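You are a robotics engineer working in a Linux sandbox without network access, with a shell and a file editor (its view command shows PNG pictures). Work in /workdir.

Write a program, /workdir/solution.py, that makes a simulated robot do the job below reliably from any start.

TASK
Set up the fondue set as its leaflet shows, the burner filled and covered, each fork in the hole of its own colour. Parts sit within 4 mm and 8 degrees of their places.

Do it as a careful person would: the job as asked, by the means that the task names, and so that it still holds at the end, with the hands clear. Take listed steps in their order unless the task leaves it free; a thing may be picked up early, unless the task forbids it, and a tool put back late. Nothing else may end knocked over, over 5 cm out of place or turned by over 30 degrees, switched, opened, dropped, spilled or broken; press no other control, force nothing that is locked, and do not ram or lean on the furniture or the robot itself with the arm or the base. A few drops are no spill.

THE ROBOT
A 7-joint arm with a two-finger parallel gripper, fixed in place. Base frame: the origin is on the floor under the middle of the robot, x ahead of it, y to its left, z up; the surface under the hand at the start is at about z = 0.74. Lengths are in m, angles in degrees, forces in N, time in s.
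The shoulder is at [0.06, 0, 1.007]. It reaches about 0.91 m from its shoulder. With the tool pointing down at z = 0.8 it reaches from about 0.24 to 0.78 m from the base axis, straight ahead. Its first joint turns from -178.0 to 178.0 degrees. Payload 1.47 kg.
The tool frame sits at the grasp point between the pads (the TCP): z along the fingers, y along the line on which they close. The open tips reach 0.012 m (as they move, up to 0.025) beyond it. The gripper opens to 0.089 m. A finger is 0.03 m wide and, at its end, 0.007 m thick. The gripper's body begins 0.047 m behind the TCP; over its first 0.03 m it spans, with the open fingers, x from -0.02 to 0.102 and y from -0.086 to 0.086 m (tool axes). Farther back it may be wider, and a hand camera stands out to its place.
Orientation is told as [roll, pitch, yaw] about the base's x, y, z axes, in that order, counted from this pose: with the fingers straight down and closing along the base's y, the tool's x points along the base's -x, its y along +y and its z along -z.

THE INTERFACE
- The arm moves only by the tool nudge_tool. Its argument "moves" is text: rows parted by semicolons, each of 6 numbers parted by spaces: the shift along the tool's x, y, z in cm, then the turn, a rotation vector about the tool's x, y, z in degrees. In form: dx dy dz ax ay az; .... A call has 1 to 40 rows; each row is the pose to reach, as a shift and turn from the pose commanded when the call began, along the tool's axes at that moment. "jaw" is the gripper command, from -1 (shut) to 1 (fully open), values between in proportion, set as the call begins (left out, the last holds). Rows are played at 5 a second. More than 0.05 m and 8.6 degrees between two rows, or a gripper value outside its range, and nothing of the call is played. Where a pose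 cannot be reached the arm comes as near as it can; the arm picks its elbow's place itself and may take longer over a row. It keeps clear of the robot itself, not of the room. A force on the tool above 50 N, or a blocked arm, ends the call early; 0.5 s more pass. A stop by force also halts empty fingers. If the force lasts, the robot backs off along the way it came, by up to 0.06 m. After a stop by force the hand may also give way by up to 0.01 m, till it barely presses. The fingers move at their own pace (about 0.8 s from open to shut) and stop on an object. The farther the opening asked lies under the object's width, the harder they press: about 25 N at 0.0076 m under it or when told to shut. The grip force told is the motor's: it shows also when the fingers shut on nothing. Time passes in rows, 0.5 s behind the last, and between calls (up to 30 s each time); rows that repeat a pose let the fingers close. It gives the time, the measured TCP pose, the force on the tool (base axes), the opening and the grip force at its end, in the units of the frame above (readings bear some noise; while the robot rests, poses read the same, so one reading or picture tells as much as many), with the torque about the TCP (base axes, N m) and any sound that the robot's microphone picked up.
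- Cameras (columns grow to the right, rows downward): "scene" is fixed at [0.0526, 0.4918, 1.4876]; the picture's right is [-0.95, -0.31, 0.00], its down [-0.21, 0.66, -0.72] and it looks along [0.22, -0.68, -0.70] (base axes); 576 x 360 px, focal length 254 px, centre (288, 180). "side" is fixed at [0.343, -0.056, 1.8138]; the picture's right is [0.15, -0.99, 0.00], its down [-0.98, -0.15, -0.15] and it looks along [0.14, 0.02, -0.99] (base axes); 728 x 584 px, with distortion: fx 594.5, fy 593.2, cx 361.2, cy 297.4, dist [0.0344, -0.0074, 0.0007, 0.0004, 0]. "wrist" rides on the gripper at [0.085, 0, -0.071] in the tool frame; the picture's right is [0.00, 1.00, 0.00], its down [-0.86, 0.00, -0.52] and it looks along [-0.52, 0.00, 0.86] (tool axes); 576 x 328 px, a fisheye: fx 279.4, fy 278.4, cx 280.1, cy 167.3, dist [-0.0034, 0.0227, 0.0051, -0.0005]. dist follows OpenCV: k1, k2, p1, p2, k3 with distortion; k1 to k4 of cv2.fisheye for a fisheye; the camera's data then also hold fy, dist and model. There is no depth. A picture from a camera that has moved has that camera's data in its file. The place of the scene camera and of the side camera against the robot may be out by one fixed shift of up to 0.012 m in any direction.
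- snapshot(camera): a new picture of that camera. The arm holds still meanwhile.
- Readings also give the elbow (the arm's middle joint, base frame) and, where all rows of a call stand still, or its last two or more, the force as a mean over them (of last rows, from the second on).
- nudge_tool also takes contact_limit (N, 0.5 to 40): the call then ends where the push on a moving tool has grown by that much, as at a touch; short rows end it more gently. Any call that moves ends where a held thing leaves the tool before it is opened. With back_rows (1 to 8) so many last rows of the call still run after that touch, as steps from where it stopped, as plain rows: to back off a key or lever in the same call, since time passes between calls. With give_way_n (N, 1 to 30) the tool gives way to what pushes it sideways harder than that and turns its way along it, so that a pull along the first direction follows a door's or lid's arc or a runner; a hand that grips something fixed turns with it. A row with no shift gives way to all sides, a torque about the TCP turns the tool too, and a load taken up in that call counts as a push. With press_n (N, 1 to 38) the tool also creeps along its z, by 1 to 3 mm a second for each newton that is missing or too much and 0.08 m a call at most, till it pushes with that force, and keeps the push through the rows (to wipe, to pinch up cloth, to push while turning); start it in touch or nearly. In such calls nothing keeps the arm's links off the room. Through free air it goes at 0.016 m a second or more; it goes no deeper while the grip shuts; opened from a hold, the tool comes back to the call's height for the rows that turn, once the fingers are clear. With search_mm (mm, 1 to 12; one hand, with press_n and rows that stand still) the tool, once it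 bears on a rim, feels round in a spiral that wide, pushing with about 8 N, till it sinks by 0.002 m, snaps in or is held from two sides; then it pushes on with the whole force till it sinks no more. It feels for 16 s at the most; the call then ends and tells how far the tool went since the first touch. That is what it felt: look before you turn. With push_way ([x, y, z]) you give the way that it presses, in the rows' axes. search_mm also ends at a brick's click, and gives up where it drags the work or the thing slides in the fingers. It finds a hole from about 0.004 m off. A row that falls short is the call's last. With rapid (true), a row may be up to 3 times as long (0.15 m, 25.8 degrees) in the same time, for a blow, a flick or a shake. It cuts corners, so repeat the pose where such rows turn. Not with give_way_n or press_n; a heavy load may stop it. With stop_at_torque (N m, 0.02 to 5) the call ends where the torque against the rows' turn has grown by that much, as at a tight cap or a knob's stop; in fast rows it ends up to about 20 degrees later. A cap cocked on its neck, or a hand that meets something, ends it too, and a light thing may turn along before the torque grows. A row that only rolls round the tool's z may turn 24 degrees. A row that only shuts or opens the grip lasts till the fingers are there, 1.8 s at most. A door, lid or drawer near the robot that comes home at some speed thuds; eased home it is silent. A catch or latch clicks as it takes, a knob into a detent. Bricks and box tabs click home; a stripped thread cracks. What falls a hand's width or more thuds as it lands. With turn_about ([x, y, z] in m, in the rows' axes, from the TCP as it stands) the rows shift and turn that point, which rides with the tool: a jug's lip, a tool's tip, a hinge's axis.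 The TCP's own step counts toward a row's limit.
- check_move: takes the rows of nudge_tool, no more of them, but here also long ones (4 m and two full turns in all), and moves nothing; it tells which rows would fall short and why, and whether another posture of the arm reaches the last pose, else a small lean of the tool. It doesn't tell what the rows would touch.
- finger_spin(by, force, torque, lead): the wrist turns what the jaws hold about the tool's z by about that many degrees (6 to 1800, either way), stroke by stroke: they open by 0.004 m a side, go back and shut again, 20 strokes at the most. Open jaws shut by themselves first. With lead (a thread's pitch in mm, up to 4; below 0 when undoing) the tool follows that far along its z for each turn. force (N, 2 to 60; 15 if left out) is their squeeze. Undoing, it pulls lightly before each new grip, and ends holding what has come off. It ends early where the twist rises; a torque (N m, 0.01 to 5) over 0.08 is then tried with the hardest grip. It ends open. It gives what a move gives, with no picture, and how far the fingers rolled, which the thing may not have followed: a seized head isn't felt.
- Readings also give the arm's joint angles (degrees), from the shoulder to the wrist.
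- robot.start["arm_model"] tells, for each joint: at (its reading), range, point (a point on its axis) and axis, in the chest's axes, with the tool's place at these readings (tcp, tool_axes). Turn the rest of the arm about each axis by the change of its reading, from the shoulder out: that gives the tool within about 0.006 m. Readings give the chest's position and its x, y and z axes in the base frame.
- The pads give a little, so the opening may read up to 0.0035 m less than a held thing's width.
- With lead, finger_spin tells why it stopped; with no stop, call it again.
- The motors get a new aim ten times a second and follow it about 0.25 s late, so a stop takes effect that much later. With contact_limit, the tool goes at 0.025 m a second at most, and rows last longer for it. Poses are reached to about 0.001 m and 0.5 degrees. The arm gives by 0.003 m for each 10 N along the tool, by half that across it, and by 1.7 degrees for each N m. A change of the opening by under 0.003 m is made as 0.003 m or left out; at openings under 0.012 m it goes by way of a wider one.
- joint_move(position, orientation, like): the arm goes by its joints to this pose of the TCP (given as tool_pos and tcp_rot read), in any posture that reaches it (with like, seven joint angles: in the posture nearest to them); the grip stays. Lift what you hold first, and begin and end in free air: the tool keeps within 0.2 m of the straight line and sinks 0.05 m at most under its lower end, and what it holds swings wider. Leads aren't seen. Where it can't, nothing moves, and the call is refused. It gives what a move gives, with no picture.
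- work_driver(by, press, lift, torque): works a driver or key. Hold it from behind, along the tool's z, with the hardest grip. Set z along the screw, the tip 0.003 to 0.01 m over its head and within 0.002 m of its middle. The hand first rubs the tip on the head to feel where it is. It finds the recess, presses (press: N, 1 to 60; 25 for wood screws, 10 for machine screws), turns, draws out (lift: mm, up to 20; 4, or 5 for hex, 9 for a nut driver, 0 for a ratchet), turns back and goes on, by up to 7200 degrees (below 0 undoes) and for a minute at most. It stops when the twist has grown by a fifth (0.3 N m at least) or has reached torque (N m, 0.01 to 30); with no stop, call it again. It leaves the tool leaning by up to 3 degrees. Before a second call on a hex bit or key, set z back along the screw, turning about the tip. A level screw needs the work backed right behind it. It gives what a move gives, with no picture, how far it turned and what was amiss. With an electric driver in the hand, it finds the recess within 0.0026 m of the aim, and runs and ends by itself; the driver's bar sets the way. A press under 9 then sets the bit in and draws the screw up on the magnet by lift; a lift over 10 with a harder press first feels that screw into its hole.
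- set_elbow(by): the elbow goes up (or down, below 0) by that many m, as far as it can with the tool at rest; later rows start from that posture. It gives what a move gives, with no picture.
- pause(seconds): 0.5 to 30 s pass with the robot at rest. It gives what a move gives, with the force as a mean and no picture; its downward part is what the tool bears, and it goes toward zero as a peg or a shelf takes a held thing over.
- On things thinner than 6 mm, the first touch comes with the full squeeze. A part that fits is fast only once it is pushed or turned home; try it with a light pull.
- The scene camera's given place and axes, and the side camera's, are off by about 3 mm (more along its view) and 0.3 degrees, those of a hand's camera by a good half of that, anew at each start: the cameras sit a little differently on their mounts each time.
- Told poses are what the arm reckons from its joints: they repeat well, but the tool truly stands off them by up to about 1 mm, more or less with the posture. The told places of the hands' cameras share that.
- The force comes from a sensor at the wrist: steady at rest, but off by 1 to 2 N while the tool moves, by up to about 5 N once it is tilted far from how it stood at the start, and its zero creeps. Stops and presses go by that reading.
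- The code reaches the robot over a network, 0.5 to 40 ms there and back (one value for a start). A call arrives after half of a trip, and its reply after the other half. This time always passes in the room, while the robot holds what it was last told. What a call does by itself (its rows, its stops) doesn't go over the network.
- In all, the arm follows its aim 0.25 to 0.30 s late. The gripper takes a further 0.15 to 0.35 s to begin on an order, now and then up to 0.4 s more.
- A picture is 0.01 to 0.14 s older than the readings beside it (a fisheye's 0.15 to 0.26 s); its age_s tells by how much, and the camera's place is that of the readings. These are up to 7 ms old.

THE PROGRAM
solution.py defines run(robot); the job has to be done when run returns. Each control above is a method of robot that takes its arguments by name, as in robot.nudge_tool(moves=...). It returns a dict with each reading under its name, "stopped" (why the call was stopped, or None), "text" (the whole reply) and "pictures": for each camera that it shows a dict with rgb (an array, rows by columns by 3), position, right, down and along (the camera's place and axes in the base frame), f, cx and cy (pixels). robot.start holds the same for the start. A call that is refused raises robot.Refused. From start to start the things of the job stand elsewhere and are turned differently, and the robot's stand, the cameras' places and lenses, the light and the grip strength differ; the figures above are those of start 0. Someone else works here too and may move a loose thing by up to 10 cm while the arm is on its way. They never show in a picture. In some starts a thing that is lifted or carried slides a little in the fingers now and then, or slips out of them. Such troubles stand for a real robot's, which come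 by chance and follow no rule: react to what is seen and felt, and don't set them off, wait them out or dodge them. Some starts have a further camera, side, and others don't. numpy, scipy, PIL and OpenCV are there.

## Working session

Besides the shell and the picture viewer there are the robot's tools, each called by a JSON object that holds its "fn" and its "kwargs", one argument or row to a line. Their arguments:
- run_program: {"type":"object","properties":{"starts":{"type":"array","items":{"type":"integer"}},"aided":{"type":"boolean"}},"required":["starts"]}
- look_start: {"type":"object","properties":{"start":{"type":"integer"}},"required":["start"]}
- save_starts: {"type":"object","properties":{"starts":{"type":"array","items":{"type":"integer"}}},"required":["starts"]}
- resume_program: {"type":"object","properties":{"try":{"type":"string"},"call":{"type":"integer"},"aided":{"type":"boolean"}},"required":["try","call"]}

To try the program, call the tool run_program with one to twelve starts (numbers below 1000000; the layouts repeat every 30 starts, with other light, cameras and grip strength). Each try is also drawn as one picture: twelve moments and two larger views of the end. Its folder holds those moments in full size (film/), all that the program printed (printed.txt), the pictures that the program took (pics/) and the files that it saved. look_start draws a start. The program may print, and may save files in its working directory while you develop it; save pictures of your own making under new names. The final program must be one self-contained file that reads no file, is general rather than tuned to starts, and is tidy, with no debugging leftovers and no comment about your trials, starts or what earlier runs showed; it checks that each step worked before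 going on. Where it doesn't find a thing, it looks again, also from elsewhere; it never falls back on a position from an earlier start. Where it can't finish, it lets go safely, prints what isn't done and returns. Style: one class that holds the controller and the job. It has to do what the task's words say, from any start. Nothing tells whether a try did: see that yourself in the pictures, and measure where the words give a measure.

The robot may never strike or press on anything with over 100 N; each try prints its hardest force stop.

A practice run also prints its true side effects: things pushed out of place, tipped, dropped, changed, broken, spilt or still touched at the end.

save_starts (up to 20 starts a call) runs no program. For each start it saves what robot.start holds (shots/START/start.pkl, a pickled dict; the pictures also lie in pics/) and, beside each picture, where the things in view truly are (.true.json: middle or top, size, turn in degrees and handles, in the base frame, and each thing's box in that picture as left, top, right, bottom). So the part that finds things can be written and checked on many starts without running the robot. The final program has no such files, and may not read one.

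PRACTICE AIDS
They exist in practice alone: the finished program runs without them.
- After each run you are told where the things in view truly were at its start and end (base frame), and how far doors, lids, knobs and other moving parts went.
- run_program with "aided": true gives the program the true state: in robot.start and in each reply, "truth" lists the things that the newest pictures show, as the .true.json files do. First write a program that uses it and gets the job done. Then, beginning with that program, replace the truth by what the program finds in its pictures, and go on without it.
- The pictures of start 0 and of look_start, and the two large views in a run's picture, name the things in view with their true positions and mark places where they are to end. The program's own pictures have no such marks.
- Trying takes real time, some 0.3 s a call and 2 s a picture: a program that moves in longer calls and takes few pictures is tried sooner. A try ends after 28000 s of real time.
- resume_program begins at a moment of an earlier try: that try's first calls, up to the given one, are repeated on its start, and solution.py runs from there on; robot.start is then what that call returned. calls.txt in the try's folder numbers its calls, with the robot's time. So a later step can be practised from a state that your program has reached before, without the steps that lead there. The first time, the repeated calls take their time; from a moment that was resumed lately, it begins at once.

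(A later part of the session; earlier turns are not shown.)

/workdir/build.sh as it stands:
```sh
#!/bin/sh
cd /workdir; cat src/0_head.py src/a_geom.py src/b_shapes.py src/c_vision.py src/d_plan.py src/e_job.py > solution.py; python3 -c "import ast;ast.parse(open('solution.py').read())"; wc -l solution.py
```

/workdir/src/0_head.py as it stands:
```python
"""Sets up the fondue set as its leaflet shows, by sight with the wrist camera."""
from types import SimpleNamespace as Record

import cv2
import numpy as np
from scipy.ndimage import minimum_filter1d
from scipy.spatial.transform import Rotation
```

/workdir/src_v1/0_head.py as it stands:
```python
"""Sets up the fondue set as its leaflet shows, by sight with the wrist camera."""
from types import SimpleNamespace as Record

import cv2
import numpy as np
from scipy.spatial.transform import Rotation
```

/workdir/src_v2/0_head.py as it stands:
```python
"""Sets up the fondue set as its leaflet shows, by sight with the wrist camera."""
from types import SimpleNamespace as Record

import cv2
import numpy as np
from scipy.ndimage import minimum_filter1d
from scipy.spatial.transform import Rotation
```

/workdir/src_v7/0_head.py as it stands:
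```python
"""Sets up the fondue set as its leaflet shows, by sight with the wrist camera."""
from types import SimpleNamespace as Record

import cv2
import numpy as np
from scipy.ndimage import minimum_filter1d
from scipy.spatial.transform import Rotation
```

```bash
cd /workdir && for d in runs/0[3-5]*_start1[0-9][0-9]; do [ -f $d/events.txt ] && continue; t=$(grep -av "set is set up" $d/printed.txt | cut -c1-60 | tr '\n' ';'); [ -n "$t" ] && echo "${d#runs/}: $t"; done | grep -v "t: \|tool_pos" | cut -c1-220; export OMP_NUM_THREADS=1; (python3 t_plan.py 0 3 8 11 > /tmp/a.txt &  python3 t_plan.py 14 20 23 28 > /tmp/b.txt; wait); cat /tmp/a.txt /tmp/b.txt | grep -c '\*\*'; cut -c1-100 /tmp/a.txt /tmp/b.txt
```

```text
041_start108: burner cup: it does not go in;burner cup: it does not go in;burner cup: it slipped out of the fingers;leg 3: it slipped out of the fingers;
043_start110: burner cup: it slipped out of the fingers;fork ring: it slipped out of the fingers;
043_start111: fork ring: it slipped out of the fingers;fork ring: it slipped out of the fingers;
043_start115: fuel gel: it slipped out of the fingers;
044_start118: snuffer: the fingers met something;snuffer: the fingers met something;snuffer: the fingers met something;snuffer: the fingers met something;
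047_start118: [ 0.055  -0.6409  1.4899] [ 0.4136  0.7611 -0.4996];0 [0.1927, -0.3893, 1.2246] [-0.1, 24.9, 61.6] None;90 [0.1913, -0.39, 1.2246] [25.1, 0.0, 151.6] None;180 [0.1916, -0.3897, 1.2247] [0.3, -24.9, -118.5] 
048_start122: snuffer: the grip missed;
048_start123: collar: it slipped out of the fingers;collar: row 1 steps farther than a row can; nothing moved;collar: row 1 steps farther than a row can; nothing moved;
048_start125: burner cup: it slipped out of the fingers;
048_start148: snuffer: the fingers met something;snuffer: the fingers met something;
052_start123: [0.3, 77.9, -11.9, -4.6, 5.4, 109.9, -65.0] [ 0.7252 -0.0146;[1.5, 48.5, -0.9, 49.8, -5.7, 85.3, -62.8] [ 0.7253 -0.0139 ;[1.5, 21.0, -0.6, 88.9, -6.5, 73.5, -61.3] [ 0.6243 -0.0147 ;
053_start128: leg 1: it slipped out of the fingers;Stopped: leg 2: it was not found. Not done: leg 2, leg 3, po;
053_start153: leg 2: it slipped out of the fingers;
0
0 21s burn 0/69/24 h50 | fuel 0/61/17 h72 | coll 0/77/18 h134 | snuf 0/35/30 h80 | leg  0/36/13 h57 
3 19s burn 20/69/6 h88 | fuel 0/61/30 h63 | coll 9/77/4 h88 | snuf 0/35/23 h82 | leg  0/36/13 h57 | 
8 19s burn 0/69/21 h140 | fuel 0/61/30 h63 | coll 0/77/10 h71 | snuf 9/35/13 h164 | leg  0/36/13 h57
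11 20s burn 20/69/5 h163 | fuel 0/61/30 h70 | coll 0/77/30 h67 | snuf 0/35/30 h80 | leg  0/36/13 h57
14 21s burn 0/69/13 h48 | fuel 0/61/30 h63 | coll 0/77/16 h71 | snuf 0/35/18 h101 | leg  0/36/13 h57
20 20s burn 9/69/6 h164 | fuel 0/61/25 h74 | coll 0/77/12 h73 | snuf 0/35/13 h147 | leg  0/36/13 h57
23 18s burn 0/69/12 h91 | fuel 0/61/30 h63 | coll 9/77/10 h88 | snuf 29/25/5 h161 | leg  0/36/13 h57
28 19s burn 0/69/10 h46 | fuel 0/61/30 h74 | coll 9/77/9 h68 | snuf 9/35/3 h162 | leg  0/36/13 h57 |
```

```bash
cd /workdir && echo '{}' > cfg.json && ./build.sh && cp solution.py good_v8.py && rm -rf src_v8 && cp -r src src_v8 && python3 -m py_compile solution.py
```

```text
1558 solution.py
```

{"fn": "run_program", "kwargs": {
  "starts": [131,132,133,134,135,158]
}}

```text
start 131: the program ran to its end; ended at 801 s after 483 calls; force stops 0; side effects: none; picture: runs/059_start131/film.png
truly, at the start (base frame, m): burner cup middle [0.689, -0.269, 0.764], turned 4.0 degrees; fuel gel insert middle [0.557, -0.299, 0.767], turned 158.0 degrees; brass burner collar middle [0.511, -0.188, 0.764], turned 33.0 degrees; snuffer middle [0.462, -0.299, 0.764], turned -58.0 degrees; iron leg middle [0.48, 0.275, 0.805], turned -90.0 degrees; iron leg middle [0.48, 0.225, 0.805], turned -90.0 degrees; iron leg middle [0.48, 0.175, 0.805], turned -90.0 degrees; iron pot ring middle [0.59, 0.21, 0.758], turned -90.0 degrees; fondue pot middle [0.764, 0.358, 0.785], turned 96.0 degrees; fork ring middle [0.704, 0.12, 0.765], turned -90.0 degrees; red fondue fork middle [0.73, -0.17, 0.821], turned -90.0 degrees; yellow fondue fork middle [0.68, -0.215, 0.821], turned -90.0 degrees; green fondue fork middle [0.68, -0.125, 0.821], turned -90.0 degrees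; blue fondue fork middle [0.73, -0.215, 0.821], turned -90.0 degrees; white fondue fork middle [0.68, -0.17, 0.821], turned -90.0 degrees; purple fondue fork middle [0.73, -0.125, 0.821], turned -90.0 degrees
truly, at the end (base frame, m): burner cup middle [0.55, 0.01, 0.773], turned 20.0 degrees; fuel gel insert middle [0.55, 0.01, 0.78], turned -169.0 degrees; brass burner collar middle [0.549, 0.01, 0.79], turned 48.0 degrees; snuffer middle [0.55, 0.01, 0.809], turned -14.0 degrees; iron leg middle [0.516, -0.051, 0.812], turned -135.0 degrees; iron leg middle [0.514, 0.071, 0.812], turned -105.0 degrees; iron leg middle [0.621, 0.01, 0.812], turned -120.0 degrees; iron pot ring middle [0.56, 0.011, 0.857], turned -90.0 degrees; fondue pot middle [0.551, 0.01, 0.889], turned 89.0 degrees; fork ring middle [0.551, 0.01, 0.929], turned -90.0 degrees; red fondue fork middle [0.551, -0.029, 0.934], turned -89.0 degrees; yellow fondue fork middle [0.584, -0.009, 0.934], turned -90.0 degrees; green fondue fork middle [0.585, 0.03, 0.934], turned -90.0 degrees; blue fondue fork middle [0.55, 0.049, 0.934], turned -89.0 degrees; white fondue fork middle [0.517, 0.031, 0.934], turned -90.0 degrees; purple fondue fork middle [0.518, -0.009, 0.934], turned -90.0 degrees
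The fondue set is set up.

start 132: the program ran to its end; ended at 790 s after 451 calls; force stops 0; side effects: none; picture: runs/059_start132/film.png
truly, at the start (base frame, m): burner cup middle [0.617, -0.267, 0.764], turned -74.0 degrees; fuel gel insert middle [0.751, 0.014, 0.767], turned 9.0 degrees; brass burner collar middle [0.543, -0.171, 0.764], turned -111.0 degrees; snuffer middle [0.63, -0.185, 0.764], turned 169.0 degrees; iron leg middle [0.48, 0.325, 0.805], turned -90.0 degrees; iron leg middle [0.48, 0.275, 0.805], turned -90.0 degrees; iron leg middle [0.48, 0.225, 0.805], turned -90.0 degrees; iron pot ring middle [0.59, 0.26, 0.758], turned -90.0 degrees; fondue pot middle [0.702, 0.338, 0.785], turned -90.0 degrees; fork ring middle [0.704, 0.17, 0.765], turned -90.0 degrees; red fondue fork middle [0.73, -0.12, 0.821], turned -90.0 degrees; yellow fondue fork middle [0.68, -0.165, 0.821], turned -90.0 degrees; green fondue fork middle [0.68, -0.075, 0.821], turned -90.0 degrees; blue fondue fork middle [0.73, -0.165, 0.821], turned -90.0 degrees; white fondue fork middle [0.68, -0.12, 0.821], turned -90.0 degrees; purple fondue fork middle [0.73, -0.075, 0.821], turned -90.0 degrees
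truly, at the end (base frame, m): burner cup middle [0.55, 0.06, 0.773], turned -45.0 degrees; fuel gel insert middle [0.55, 0.06, 0.78], turned -6.0 degrees; brass burner collar middle [0.55, 0.06, 0.79], turned -96.0 degrees; snuffer middle [0.549, 0.059, 0.809], turned -161.0 degrees; iron leg middle [0.514, 0.121, 0.812], turned -120.0 degrees; iron leg middle [0.515, -0.001, 0.812], turned -135.0 degrees; iron leg middle [0.62, 0.061, 0.812], turned -120.0 degrees; iron pot ring middle [0.56, 0.061, 0.857], turned -90.0 degrees; fondue pot middle [0.551, 0.061, 0.889], turned -90.0 degrees; fork ring middle [0.551, 0.061, 0.929], turned -90.0 degrees; red fondue fork middle [0.55, 0.022, 0.934], turned -90.0 degrees; yellow fondue fork middle [0.585, 0.041, 0.934], turned -89.0 degrees; green fondue fork middle [0.585, 0.08, 0.934], turned -89.0 degrees; blue fondue fork middle [0.551, 0.1, 0.934], turned -90.0 degrees; white fondue fork middle [0.517, 0.081, 0.934], turned -90.0 degrees; purple fondue fork middle [0.517, 0.041, 0.934], turned -89.0 degrees
fork ring: it slipped out of the fingers
The fondue set is set up.

start 133: the program ran to its end; ended at 740 s after 428 calls; force stops 0; side effects: none; picture: runs/059_start133/film.png
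truly, at the start (base frame, m): burner cup middle [0.574, -0.268, 0.764], turned 11.0 degrees; fuel gel insert middle [0.596, -0.173, 0.767], turned 81.0 degrees; brass burner collar middle [0.737, -0.281, 0.764], turned -79.0 degrees; snuffer middle [0.462, -0.312, 0.764], turned 94.0 degrees; iron leg middle [0.48, 0.275, 0.805], turned -90.0 degrees; iron leg middle [0.48, 0.225, 0.805], turned -90.0 degrees; iron leg middle [0.48, 0.175, 0.805], turned -90.0 degrees; iron pot ring middle [0.59, 0.21, 0.758], turned -90.0 degrees; fondue pot middle [0.637, 0.38, 0.784], turned -12.0 degrees; fork ring middle [0.704, 0.12, 0.765], turned -90.0 degrees; red fondue fork middle [0.73, -0.17, 0.821], turned -90.0 degrees; yellow fondue fork middle [0.68, -0.215, 0.821], turned -90.0 degrees; green fondue fork middle [0.68, -0.125, 0.821], turned -90.0 degrees; blue fondue fork middle [0.73, -0.215, 0.821], turned -90.0 degrees; white fondue fork middle [0.68, -0.17, 0.821], turned -90.0 degrees; purple fondue fork middle [0.73, -0.125, 0.821], turned -90.0 degrees
truly, at the end (base frame, m): burner cup middle [0.55, 0.01, 0.773], turned 42.0 degrees; fuel gel insert middle [0.549, 0.009, 0.78], turned 127.0 degrees; brass burner collar middle [0.55, 0.011, 0.79], turned -64.0 degrees; snuffer middle [0.549, 0.011, 0.809], turned -176.0 degrees; iron leg middle [0.515, 0.071, 0.812], turned -91.0 degrees; iron leg middle [0.515, -0.051, 0.812], turned -90.0 degrees; iron leg middle [0.62, 0.01, 0.812], turned -90.0 degrees; iron pot ring middle [0.56, 0.01, 0.857], turned -90.0 degrees; fondue pot middle [0.552, 0.009, 0.889], turned -90.0 degrees; fork ring middle [0.551, 0.01, 0.929], turned -90.0 degrees; red fondue fork middle [0.55, -0.029, 0.934], turned -89.0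 degrees; yellow fondue fork middle [0.584, -0.01, 0.934], turned -90.0 degrees; green fondue fork middle [0.584, 0.029, 0.934], turned -90.0 degrees; blue fondue fork middle [0.55, 0.048, 0.934], turned -90.0 degrees; white fondue fork middle [0.516, 0.03, 0.934], turned -90.0 degrees; purple fondue fork middle [0.517, -0.01, 0.934], turned -90.0 degrees
The fondue set is set up.

start 134: the program ran to its end; ended at 821 s after 479 calls; force stops 0; side effects: none; picture: runs/059_start134/film.png
truly, at the start (base frame, m): burner cup middle [0.573, -0.147, 0.764], turned -100.0 degrees; fuel gel insert middle [0.523, -0.284, 0.767], turned 63.0 degrees; brass burner collar middle [0.694, 0.0, 0.764], turned 94.0 degrees; snuffer middle [0.662, -0.319, 0.764], turned -47.0 degrees; iron leg middle [0.48, 0.275, 0.805], turned -90.0 degrees; iron leg middle [0.48, 0.225, 0.805], turned -90.0 degrees; iron leg middle [0.48, 0.175, 0.805], turned -90.0 degrees; iron pot ring middle [0.59, 0.21, 0.758], turned -90.0 degrees; fondue pot middle [0.775, 0.329, 0.784], turned -72.0 degrees; fork ring middle [0.704, 0.12, 0.765], turned -90.0 degrees; red fondue fork middle [0.73, -0.17, 0.821], turned -90.0 degrees; yellow fondue fork middle [0.68, -0.215, 0.821], turned -90.0 degrees; green fondue fork middle [0.68, -0.125, 0.821], turned -90.0 degrees; blue fondue fork middle [0.73, -0.215, 0.821], turned -90.0 degrees; white fondue fork middle [0.68, -0.17, 0.821], turned -90.0 degrees; purple fondue fork middle [0.73, -0.125, 0.821], turned -90.0 degrees
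truly, at the end (base frame, m): burner cup middle [0.55, 0.009, 0.773], turned -85.0 degrees; fuel gel insert middle [0.549, 0.01, 0.78], turned 93.0 degrees; brass burner collar middle [0.55, 0.01, 0.79], turned 79.0 degrees; snuffer middle [0.549, 0.009, 0.809], turned -17.0 degrees; iron leg middle [0.515, 0.071, 0.812], turned -121.0 degrees; iron leg middle [0.514, -0.051, 0.812], turned -135.0 degrees; iron leg middle [0.62, 0.01, 0.812], turned -120.0 degrees; iron pot ring middle [0.56, 0.01, 0.857], turned -90.0 degrees; fondue pot middle [0.552, 0.011, 0.889], turned -89.0 degrees; fork ring middle [0.551, 0.01, 0.929], turned -89.0 degrees; red fondue fork middle [0.551, -0.029, 0.934], turned -90.0 degrees; yellow fondue fork middle [0.584, -0.01, 0.934], turned -90.0 degrees; green fondue fork middle [0.584, 0.029, 0.934], turned -90.0 degrees; blue fondue fork middle [0.551, 0.05, 0.934], turned -89.0 degrees; white fondue fork middle [0.516, 0.029, 0.934], turned -90.0 degrees; purple fondue fork middle [0.518, -0.01, 0.934], turned -90.0 degrees
fuel gel: it slipped out of the fingers
The fondue set is set up.

start 135: the program ran to its end; ended at 753 s after 445 calls; force stops 0; side effects: none; picture: runs/059_start135/film.png
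truly, at the start (base frame, m): burner cup middle [0.473, -0.074, 0.764], turned -45.0 degrees; fuel gel insert middle [0.461, -0.184, 0.767], turned -180.0 degrees; brass burner collar middle [0.691, -0.2, 0.764], turned -163.0 degrees; snuffer middle [0.745, 0.036, 0.764], turned 159.0 degrees; iron leg middle [0.48, 0.375, 0.805], turned -90.0 degrees; iron leg middle [0.48, 0.325, 0.805], turned -90.0 degrees; iron leg middle [0.48, 0.275, 0.805], turned -90.0 degrees; iron pot ring middle [0.59, 0.31, 0.758], turned -90.0 degrees; fondue pot middle [0.702, 0.388, 0.785], turned -90.0 degrees; fork ring middle [0.724, 0.159, 0.765], turned 179.0 degrees; red fondue fork middle [0.73, -0.07, 0.821], turned -90.0 degrees; yellow fondue fork middle [0.68, -0.115, 0.821], turned -90.0 degrees; green fondue fork middle [0.68, -0.025, 0.821], turned -90.0 degrees; blue fondue fork middle [0.73, -0.115, 0.821], turned -90.0 degrees; white fondue fork middle [0.68, -0.07, 0.821], turned -90.0 degrees; purple fondue fork middle [0.73, -0.025, 0.821], turned -90.0 degrees
truly, at the end (base frame, m): burner cup middle [0.551, 0.109, 0.773], turned -44.0 degrees; fuel gel insert middle [0.55, 0.109, 0.78], turned -150.0 degrees; brass burner collar middle [0.55, 0.11, 0.79], turned -133.0 degrees; snuffer middle [0.551, 0.111, 0.809], turned 146.0 degrees; iron leg middle [0.515, 0.171, 0.812], turned -120.0 degrees; iron leg middle [0.516, 0.049, 0.812], turned -135.0 degrees; iron leg middle [0.619, 0.11, 0.812], turned -135.0 degrees; iron pot ring middle [0.56, 0.11, 0.857], turned -90.0 degrees; fondue pot middle [0.551, 0.111, 0.889], turned -90.0 degrees; fork ring middle [0.55, 0.111, 0.929], turned -90.0 degrees; red fondue fork middle [0.55, 0.072, 0.934],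 turned -90.0 degrees; yellow fondue fork middle [0.585, 0.091, 0.934], turned -90.0 degrees; green fondue fork middle [0.584, 0.13, 0.934], turned -91.0 degrees; blue fondue fork middle [0.551, 0.15, 0.934], turned -90.0 degrees; white fondue fork middle [0.517, 0.131, 0.934], turned -90.0 degrees; purple fondue fork middle [0.516, 0.092, 0.934], turned -89.0 degrees
The fondue set is set up.

start 158: the program ran to its end; ended at 852 s after 478 calls; force stops 0; side effects: none; picture: runs/059_start158/film.png
truly, at the start (base frame, m): burner cup middle [0.655, -0.204, 0.764], turned -38.0 degrees; fuel gel insert middle [0.462, -0.053, 0.767], turned -61.0 degrees; brass burner collar middle [0.58, -0.04, 0.764], turned -90.0 degrees; snuffer middle [0.763, -0.209, 0.764], turned -39.0 degrees; iron leg middle [0.48, 0.375, 0.805], turned -90.0 degrees; iron leg middle [0.48, 0.325, 0.805], turned -90.0 degrees; iron leg middle [0.48, 0.275, 0.805], turned -90.0 degrees; iron pot ring middle [0.59, 0.31, 0.758], turned -90.0 degrees; fondue pot middle [0.595, 0.486, 0.783], turned -179.0 degrees; fork ring middle [0.704, 0.22, 0.765], turned -90.0 degrees; red fondue fork middle [0.73, -0.07, 0.821], turned -90.0 degrees; yellow fondue fork middle [0.68, -0.115, 0.821], turned -90.0 degrees; green fondue fork middle [0.68, -0.025, 0.821], turned -90.0 degrees; blue fondue fork middle [0.73, -0.115, 0.821], turned -90.0 degrees; white fondue fork middle [0.68, -0.07, 0.821], turned -90.0 degrees; purple fondue fork middle [0.73, -0.025, 0.821], turned -90.0 degrees
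truly, at the end (base frame, m): burner cup middle [0.549, 0.11, 0.773], turned -52.0 degrees; fuel gel insert middle [0.55, 0.11, 0.78], turned -56.0 degrees; brass burner collar middle [0.549, 0.109, 0.79], turned -105.0 degrees; snuffer middle [0.549, 0.11, 0.809], turned -14.0 degrees; iron leg middle [0.515, 0.171, 0.812], turned -120.0 degrees; iron leg middle [0.514, 0.049, 0.812], turned -135.0 degrees; iron leg middle [0.619, 0.11, 0.812], turned -135.0 degrees; iron pot ring middle [0.56, 0.11, 0.857], turned -90.0 degrees; fondue pot middle [0.551, 0.111, 0.889], turned 92.0 degrees; fork ring middle [0.55, 0.11, 0.929], turned -90.0 degrees; red fondue fork middle [0.551, 0.071, 0.934], turned -90.0 degrees; yellow fondue fork middle [0.584, 0.09, 0.934], turned -90.0 degrees; green fondue fork middle [0.584, 0.129, 0.934], turned -90.0 degrees; blue fondue fork middle [0.551, 0.148, 0.934], turned -90.0 degrees; white fondue fork middle [0.516, 0.129, 0.934], turned -91.0 degrees; purple fondue fork middle [0.516, 0.091, 0.934], turned -90.0 degrees
The fondue set is set up.
```

{"fn": "run_program", "kwargs": {
  "starts": [136,137,138,139,140,141]
}}

```text
start 136: the program ran to its end; ended at 747 s after 432 calls; force stops 0; side effects: none; picture: runs/060_start136/film.png
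truly, at the start (base frame, m): burner cup middle [0.477, -0.042, 0.764], turned -15.0 degrees; fuel gel insert middle [0.654, -0.222, 0.767], turned -104.0 degrees; brass burner collar middle [0.506, -0.207, 0.764], turned 95.0 degrees; snuffer middle [0.74, -0.194, 0.764], turned 31.0 degrees; iron leg middle [0.48, 0.375, 0.805], turned -90.0 degrees; iron leg middle [0.48, 0.325, 0.805], turned -90.0 degrees; iron leg middle [0.48, 0.275, 0.805], turned -90.0 degrees; iron pot ring middle [0.59, 0.31, 0.758], turned -90.0 degrees; fondue pot middle [0.702, 0.388, 0.785], turned -90.0 degrees; fork ring middle [0.704, 0.22, 0.765], turned -90.0 degrees; red fondue fork middle [0.73, -0.07, 0.821], turned -90.0 degrees; yellow fondue fork middle [0.68, -0.115, 0.821], turned -90.0 degrees; green fondue fork middle [0.68, -0.025, 0.821], turned -90.0 degrees; blue fondue fork middle [0.73, -0.115, 0.821], turned -90.0 degrees; white fondue fork middle [0.68, -0.07, 0.821], turned -90.0 degrees; purple fondue fork middle [0.73, -0.025, 0.821], turned -90.0 degrees
truly, at the end (base frame, m): burner cup middle [0.55, 0.11, 0.773], turned -15.0 degrees; fuel gel insert middle [0.55, 0.11, 0.78], turned -75.0 degrees; brass burner collar middle [0.55, 0.11, 0.79], turned 139.0 degrees; snuffer middle [0.55, 0.11, 0.809], turned 61.0 degrees; iron leg middle [0.515, 0.171, 0.812], turned -120.0 degrees; iron leg middle [0.515, 0.049, 0.812], turned -135.0 degrees; iron leg middle [0.62, 0.11, 0.812], turned -120.0 degrees; iron pot ring middle [0.56, 0.11, 0.857], turned -90.0 degrees; fondue pot middle [0.55, 0.109, 0.889], turned -91.0 degrees; fork ring middle [0.55, 0.11, 0.929], turned -90.0 degrees; red fondue fork middle [0.55, 0.072, 0.934], turned -90.0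 degrees; yellow fondue fork middle [0.583, 0.091, 0.934], turned -90.0 degrees; green fondue fork middle [0.584, 0.129, 0.934], turned -90.0 degrees; blue fondue fork middle [0.55, 0.15, 0.934], turned -90.0 degrees; white fondue fork middle [0.516, 0.13, 0.934], turned -90.0 degrees; purple fondue fork middle [0.515, 0.091, 0.934], turned -89.0 degrees
The fondue set is set up.

start 137: the program ran to its end; ended at 838 s after 503 calls; force stops 0; side effects: none; picture: runs/060_start137/film.png
truly, at the start (base frame, m): burner cup middle [0.436, -0.196, 0.761], turned -90.0 degrees; fuel gel insert middle [0.632, -0.229, 0.767], turned -56.0 degrees; brass burner collar middle [0.709, -0.033, 0.764], turned 87.0 degrees; snuffer middle [0.661, -0.311, 0.764], turned 5.0 degrees; iron leg middle [0.48, 0.275, 0.805], turned -90.0 degrees; iron leg middle [0.48, 0.225, 0.805], turned -90.0 degrees; iron leg middle [0.48, 0.175, 0.805], turned -90.0 degrees; iron pot ring middle [0.59, 0.21, 0.758], turned -90.0 degrees; fondue pot middle [0.629, 0.384, 0.783], turned -19.0 degrees; fork ring middle [0.704, 0.12, 0.765], turned -90.0 degrees; red fondue fork middle [0.73, -0.17, 0.821], turned -90.0 degrees; yellow fondue fork middle [0.68, -0.215, 0.821], turned -90.0 degrees; green fondue fork middle [0.68, -0.125, 0.821], turned -90.0 degrees; blue fondue fork middle [0.73, -0.215, 0.821], turned -90.0 degrees; white fondue fork middle [0.68, -0.17, 0.821], turned -90.0 degrees; purple fondue fork middle [0.73, -0.125, 0.821], turned -90.0 degrees
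truly, at the end (base frame, m): burner cup middle [0.55, 0.011, 0.773], turned -1.0 degrees; fuel gel insert middle [0.55, 0.012, 0.78], turned -29.0 degrees; brass burner collar middle [0.55, 0.011, 0.79], turned 87.0 degrees; snuffer middle [0.551, 0.011, 0.809], turned 35.0 degrees; iron leg middle [0.515, -0.051, 0.812], turned -135.0 degrees; iron leg middle [0.515, 0.071, 0.812], turned -106.0 degrees; iron leg middle [0.619, 0.01, 0.812], turned -105.0 degrees; iron pot ring middle [0.56, 0.01, 0.857], turned -90.0 degrees; fondue pot middle [0.551, 0.009, 0.889], turned -90.0 degrees; fork ring middle [0.551, 0.01, 0.929], turned -89.0 degrees; red fondue fork middle [0.551, -0.029, 0.934], turned -90.0 degrees; yellow fondue fork middle [0.585, -0.01, 0.934], turned -90.0 degrees; green fondue fork middle [0.584, 0.029, 0.934], turned -89.0 degrees; blue fondue fork middle [0.551, 0.049, 0.934], turned -89.0 degrees; white fondue fork middle [0.516, 0.029, 0.934], turned -89.0 degrees; purple fondue fork middle [0.517, -0.011, 0.934], turned -90.0 degrees
The fondue set is set up.

start 138: the program ran to its end; ended at 751 s after 445 calls; force stops 0; side effects: none; picture: runs/060_start138/film.png
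truly, at the start (base frame, m): burner cup middle [0.69, 0.126, 0.764], turned 99.0 degrees; fuel gel insert middle [0.608, -0.09, 0.767], turned 117.0 degrees; brass burner collar middle [0.468, 0.053, 0.764], turned 47.0 degrees; snuffer middle [0.678, -0.089, 0.764], turned 162.0 degrees; iron leg middle [0.48, 0.475, 0.805], turned -90.0 degrees; iron leg middle [0.48, 0.425, 0.805], turned -90.0 degrees; iron leg middle [0.48, 0.375, 0.805], turned -90.0 degrees; iron pot ring middle [0.59, 0.41, 0.758], turned -90.0 degrees; fondue pot middle [0.673, 0.568, 0.785], turned -168.0 degrees; fork ring middle [0.704, 0.32, 0.765], turned -90.0 degrees; red fondue fork middle [0.73, 0.03, 0.821], turned -90.0 degrees; yellow fondue fork middle [0.68, -0.015, 0.821], turned -90.0 degrees; green fondue fork middle [0.68, 0.075, 0.821], turned -90.0 degrees; blue fondue fork middle [0.73, -0.015, 0.821], turned -90.0 degrees; white fondue fork middle [0.68, 0.03, 0.821], turned -90.0 degrees; purple fondue fork middle [0.73, 0.075, 0.821], turned -90.0 degrees
truly, at the end (base frame, m): burner cup middle [0.549, 0.21, 0.773], turned 83.0 degrees; fuel gel insert middle [0.55, 0.211, 0.78], turned 118.0 degrees; brass burner collar middle [0.549, 0.211, 0.79], turned 47.0 degrees; snuffer middle [0.55, 0.211, 0.809], turned -168.0 degrees; iron leg middle [0.515, 0.271, 0.812], turned -136.0 degrees; iron leg middle [0.515, 0.149, 0.812], turned -135.0 degrees; iron leg middle [0.619, 0.21, 0.812], turned -135.0 degrees; iron pot ring middle [0.56, 0.21, 0.857], turned -90.0 degrees; fondue pot middle [0.552, 0.212, 0.889], turned 90.0 degrees; fork ring middle [0.551, 0.21, 0.929], turned -90.0 degrees; red fondue fork middle [0.551, 0.171, 0.934], turned -90.0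 degrees; yellow fondue fork middle [0.585, 0.19, 0.934], turned -89.0 degrees; green fondue fork middle [0.584, 0.23, 0.934], turned -90.0 degrees; blue fondue fork middle [0.551, 0.249, 0.934], turned -90.0 degrees; white fondue fork middle [0.517, 0.228, 0.934], turned -90.0 degrees; purple fondue fork middle [0.517, 0.19, 0.934], turned -90.0 degrees
The fondue set is set up.

start 139: the program ran to its end; ended at 717 s after 426 calls; force stops 0; side effects: none; picture: runs/060_start139/film.png
truly, at the start (base frame, m): burner cup middle [0.592, -0.191, 0.764], turned 177.0 degrees; fuel gel insert middle [0.697, 0.115, 0.767], turned 90.0 degrees; brass burner collar middle [0.58, -0.04, 0.764], turned -90.0 degrees; snuffer middle [0.472, -0.189, 0.764], turned 20.0 degrees; iron leg middle [0.48, 0.375, 0.805], turned -90.0 degrees; iron leg middle [0.48, 0.325, 0.805], turned -90.0 degrees; iron leg middle [0.48, 0.275, 0.805], turned -90.0 degrees; iron pot ring middle [0.59, 0.31, 0.758], turned -90.0 degrees; fondue pot middle [0.702, 0.388, 0.785], turned -90.0 degrees; fork ring middle [0.704, 0.22, 0.765], turned -90.0 degrees; red fondue fork middle [0.73, -0.07, 0.821], turned -90.0 degrees; yellow fondue fork middle [0.68, -0.115, 0.821], turned -90.0 degrees; green fondue fork middle [0.68, -0.025, 0.821], turned -90.0 degrees; blue fondue fork middle [0.73, -0.115, 0.821], turned -90.0 degrees; white fondue fork middle [0.68, -0.07, 0.821], turned -90.0 degrees; purple fondue fork middle [0.73, -0.025, 0.821], turned -90.0 degrees
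truly, at the end (base frame, m): burner cup middle [0.549, 0.11, 0.773], turned -169.0 degrees; fuel gel insert middle [0.549, 0.11, 0.78], turned 75.0 degrees; brass burner collar middle [0.549, 0.11, 0.79], turned -105.0 degrees; snuffer middle [0.55, 0.11, 0.809], turned 51.0 degrees; iron leg middle [0.514, 0.171, 0.812], turned -121.0 degrees; iron leg middle [0.514, 0.049, 0.812], turned -135.0 degrees; iron leg middle [0.619, 0.11, 0.812], turned -135.0 degrees; iron pot ring middle [0.56, 0.11, 0.857], turned -90.0 degrees; fondue pot middle [0.551, 0.111, 0.889], turned -90.0 degrees; fork ring middle [0.551, 0.11, 0.929], turned -88.0 degrees; red fondue fork middle [0.552, 0.072, 0.934], turned -90.0 degrees; yellow fondue fork middle [0.585, 0.092, 0.934], turned -90.0 degrees; green fondue fork middle [0.583, 0.131, 0.934], turned -90.0 degrees; blue fondue fork middle [0.55, 0.15, 0.934], turned -90.0 degrees; white fondue fork middle [0.516, 0.128, 0.934], turned -90.0 degrees; purple fondue fork middle [0.517, 0.089, 0.934], turned -91.0 degrees
The fondue set is set up.

start 140: the program ran to its end; ended at 854 s after 491 calls; force stops 0; side effects: none; picture: runs/060_start140/film.png
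truly, at the start (base frame, m): burner cup middle [0.751, -0.302, 0.764], turned -38.0 degrees; fuel gel insert middle [0.595, -0.308, 0.767], turned 168.0 degrees; brass burner collar middle [0.575, -0.179, 0.764], turned -94.0 degrees; snuffer middle [0.673, -0.302, 0.764], turned -161.0 degrees; iron leg middle [0.48, 0.275, 0.805], turned -90.0 degrees; iron leg middle [0.48, 0.225, 0.805], turned -90.0 degrees; iron leg middle [0.48, 0.175, 0.805], turned -90.0 degrees; iron pot ring middle [0.59, 0.21, 0.758], turned -90.0 degrees; fondue pot middle [0.662, 0.385, 0.783], turned 3.0 degrees; fork ring middle [0.704, 0.12, 0.765], turned -90.0 degrees; red fondue fork middle [0.73, -0.17, 0.821], turned -90.0 degrees; yellow fondue fork middle [0.68, -0.215, 0.821], turned -90.0 degrees; green fondue fork middle [0.68, -0.125, 0.821], turned -90.0 degrees; blue fondue fork middle [0.73, -0.215, 0.821], turned -90.0 degrees; white fondue fork middle [0.68, -0.17, 0.821], turned -90.0 degrees; purple fondue fork middle [0.73, -0.125, 0.821], turned -90.0 degrees
truly, at the end (base frame, m): burner cup middle [0.55, 0.01, 0.773], turned -3.0 degrees; fuel gel insert middle [0.549, 0.01, 0.78], turned -162.0 degrees; brass burner collar middle [0.55, 0.009, 0.79], turned -49.0 degrees; snuffer middle [0.549, 0.01, 0.809], turned -130.0 degrees; iron leg middle [0.514, 0.071, 0.812], turned -120.0 degrees; iron leg middle [0.515, -0.051, 0.812], turned -135.0 degrees; iron leg middle [0.62, 0.011, 0.812], turned -105.0 degrees; iron pot ring middle [0.56, 0.01, 0.857], turned -90.0 degrees; fondue pot middle [0.55, 0.011, 0.889], turned -92.0 degrees; fork ring middle [0.55, 0.01, 0.929], turned -89.0 degrees; red fondue fork middle [0.55, -0.029, 0.934], turned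 -90.0 degrees; yellow fondue fork middle [0.584, -0.009, 0.934], turned -90.0 degrees; green fondue fork middle [0.583, 0.03, 0.934], turned -90.0 degrees; blue fondue fork middle [0.549, 0.049, 0.934], turned -88.0 degrees; white fondue fork middle [0.516, 0.029, 0.934], turned -89.0 degrees; purple fondue fork middle [0.516, -0.009, 0.934], turned -89.0 degrees
burner cup: it slipped out of the fingers
pot: it slipped out of the fingers
The fondue set is set up.

start 141: the program ran to its end; ended at 745 s after 437 calls; force stops 0; side effects: none; picture: runs/060_start141/film.png
truly, at the start (base frame, m): burner cup middle [0.622, -0.241, 0.764], turned 73.0 degrees; fuel gel insert middle [0.757, -0.248, 0.767], turned -111.0 degrees; brass burner collar middle [0.724, 0.042, 0.764], turned -39.0 degrees; snuffer middle [0.432, -0.109, 0.758], turned -161.0 degrees; iron leg middle [0.48, 0.325, 0.805], turned -90.0 degrees; iron leg middle [0.48, 0.275, 0.805], turned -90.0 degrees; iron leg middle [0.48, 0.225, 0.805], turned -90.0 degrees; iron pot ring middle [0.59, 0.26, 0.758], turned -90.0 degrees; fondue pot middle [0.73, 0.416, 0.785], turned 5.0 degrees; fork ring middle [0.704, 0.17, 0.765], turned -90.0 degrees; red fondue fork middle [0.73, -0.12, 0.821], turned -90.0 degrees; yellow fondue fork middle [0.68, -0.165, 0.821], turned -90.0 degrees; green fondue fork middle [0.68, -0.075, 0.821], turned -90.0 degrees; blue fondue fork middle [0.73, -0.165, 0.821], turned -90.0 degrees; white fondue fork middle [0.68, -0.12, 0.821], turned -90.0 degrees; purple fondue fork middle [0.73, -0.075, 0.821], turned -90.0 degrees
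truly, at the end (base frame, m): burner cup middle [0.551, 0.06, 0.773], turned 72.0 degrees; fuel gel insert middle [0.551, 0.06, 0.78], turned -81.0 degrees; brass burner collar middle [0.55, 0.06, 0.79], turned -40.0 degrees; snuffer middle [0.55, 0.061, 0.809], turned -44.0 degrees; iron leg middle [0.515, 0.121, 0.812], turned -120.0 degrees; iron leg middle [0.515, 0.0, 0.812], turned -135.0 degrees; iron leg middle [0.621, 0.06, 0.812], turned -120.0 degrees; iron pot ring middle [0.561, 0.06, 0.857], turned -90.0 degrees; fondue pot middle [0.552, 0.06, 0.889], turned -89.0 degrees; fork ring middle [0.551, 0.059, 0.929], turned -90.0 degrees; red fondue fork middle [0.55, 0.02, 0.934], turned -90.0 degrees; yellow fondue fork middle [0.585, 0.039, 0.934], turned -90.0 degrees; green fondue fork middle [0.585, 0.078, 0.934], turned -90.0 degrees; blue fondue fork middle [0.55, 0.099, 0.934], turned -90.0 degrees; white fondue fork middle [0.516, 0.079, 0.934], turned -90.0 degrees; purple fondue fork middle [0.517, 0.039, 0.934], turned -91.0 degrees
The fondue set is set up.
```

View /workdir/runs/060_start140/film.png

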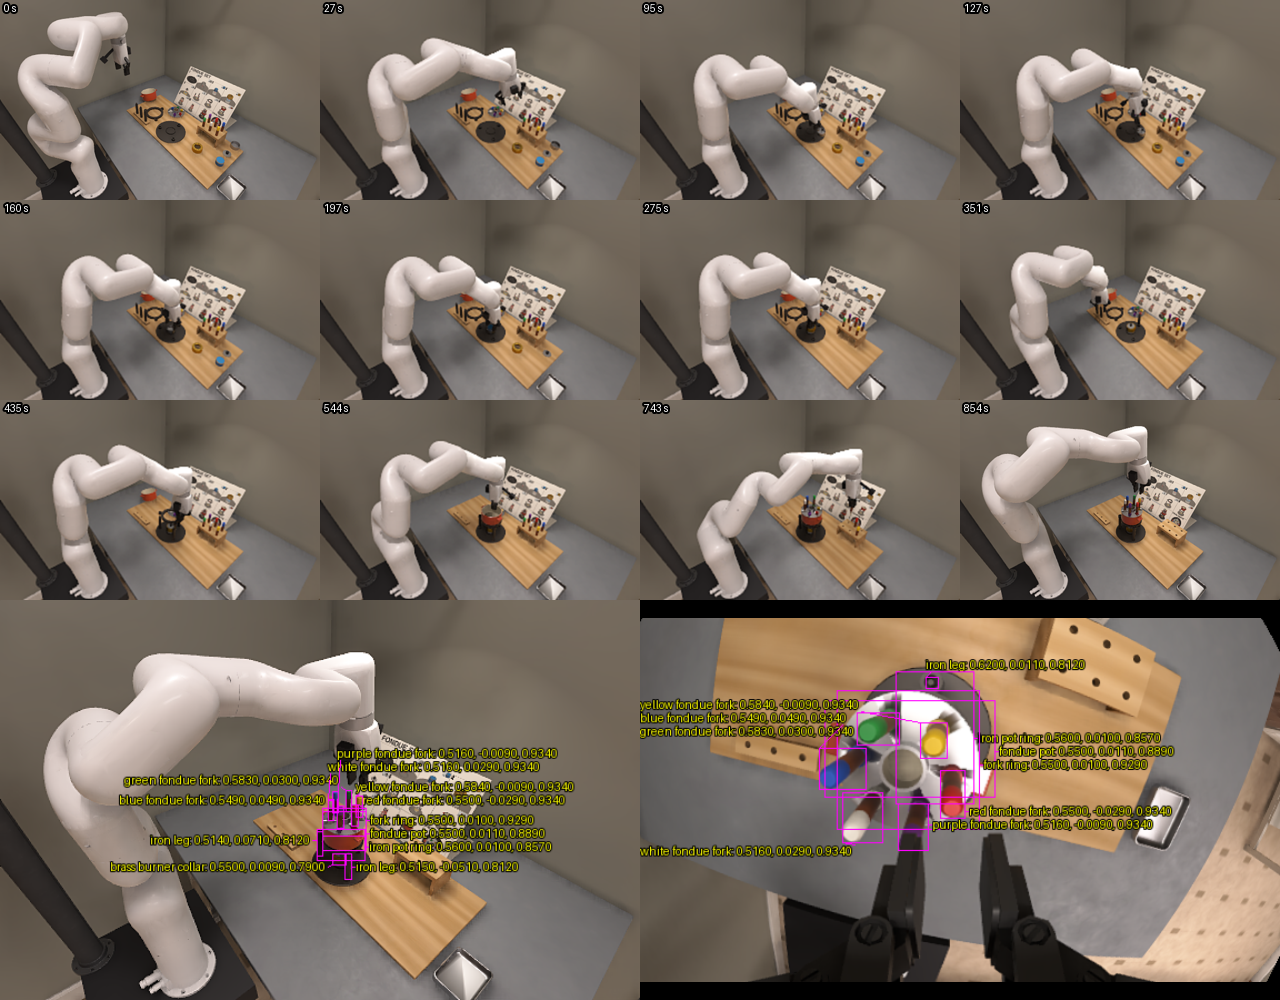

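```bash
cd /workdir && cmp solution.py good_v8.py && cmp solution.py runs/060_start141/solution.py && cmp solution.py runs/059_start131/solution.py && echo same; head -12 solution.py; grep -nE "open\(|pickle|truth|imwrite|np\.save|np\.load|sleep|^class |^import|^from|print\(" solution.py; awk 'length>125' solution.py | wc -l
```

```text
same
"""Sets up the fondue set as its leaflet shows, by sight with the wrist camera."""
from types import SimpleNamespace as Record

import cv2
import numpy as np
from scipy.ndimage import minimum_filter1d
from scipy.spatial.transform import Rotation

# ---------------------------------------------------------------- geometry

UP = np.array([0.0, 0.0, 1.0])
DOWN = np.diag([-1.0, 1.0, -1.0])
2:from types import SimpleNamespace as Record
4:import cv2
5:import numpy as np
6:from scipy.ndimage import minimum_filter1d
7:from scipy.spatial.transform import Rotation
962:class FondueJob:
1502:                print(f"{part.name}: while putting it back, {trouble}")
1537:                print(f"{part.name}: {trouble}")
1552:            print("The fondue set is set up.")
1554:            print(f"Stopped: {trouble}. Not done: {', '.join(p.name for p in self.parts.values() if not p.placed)}.")
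0
```

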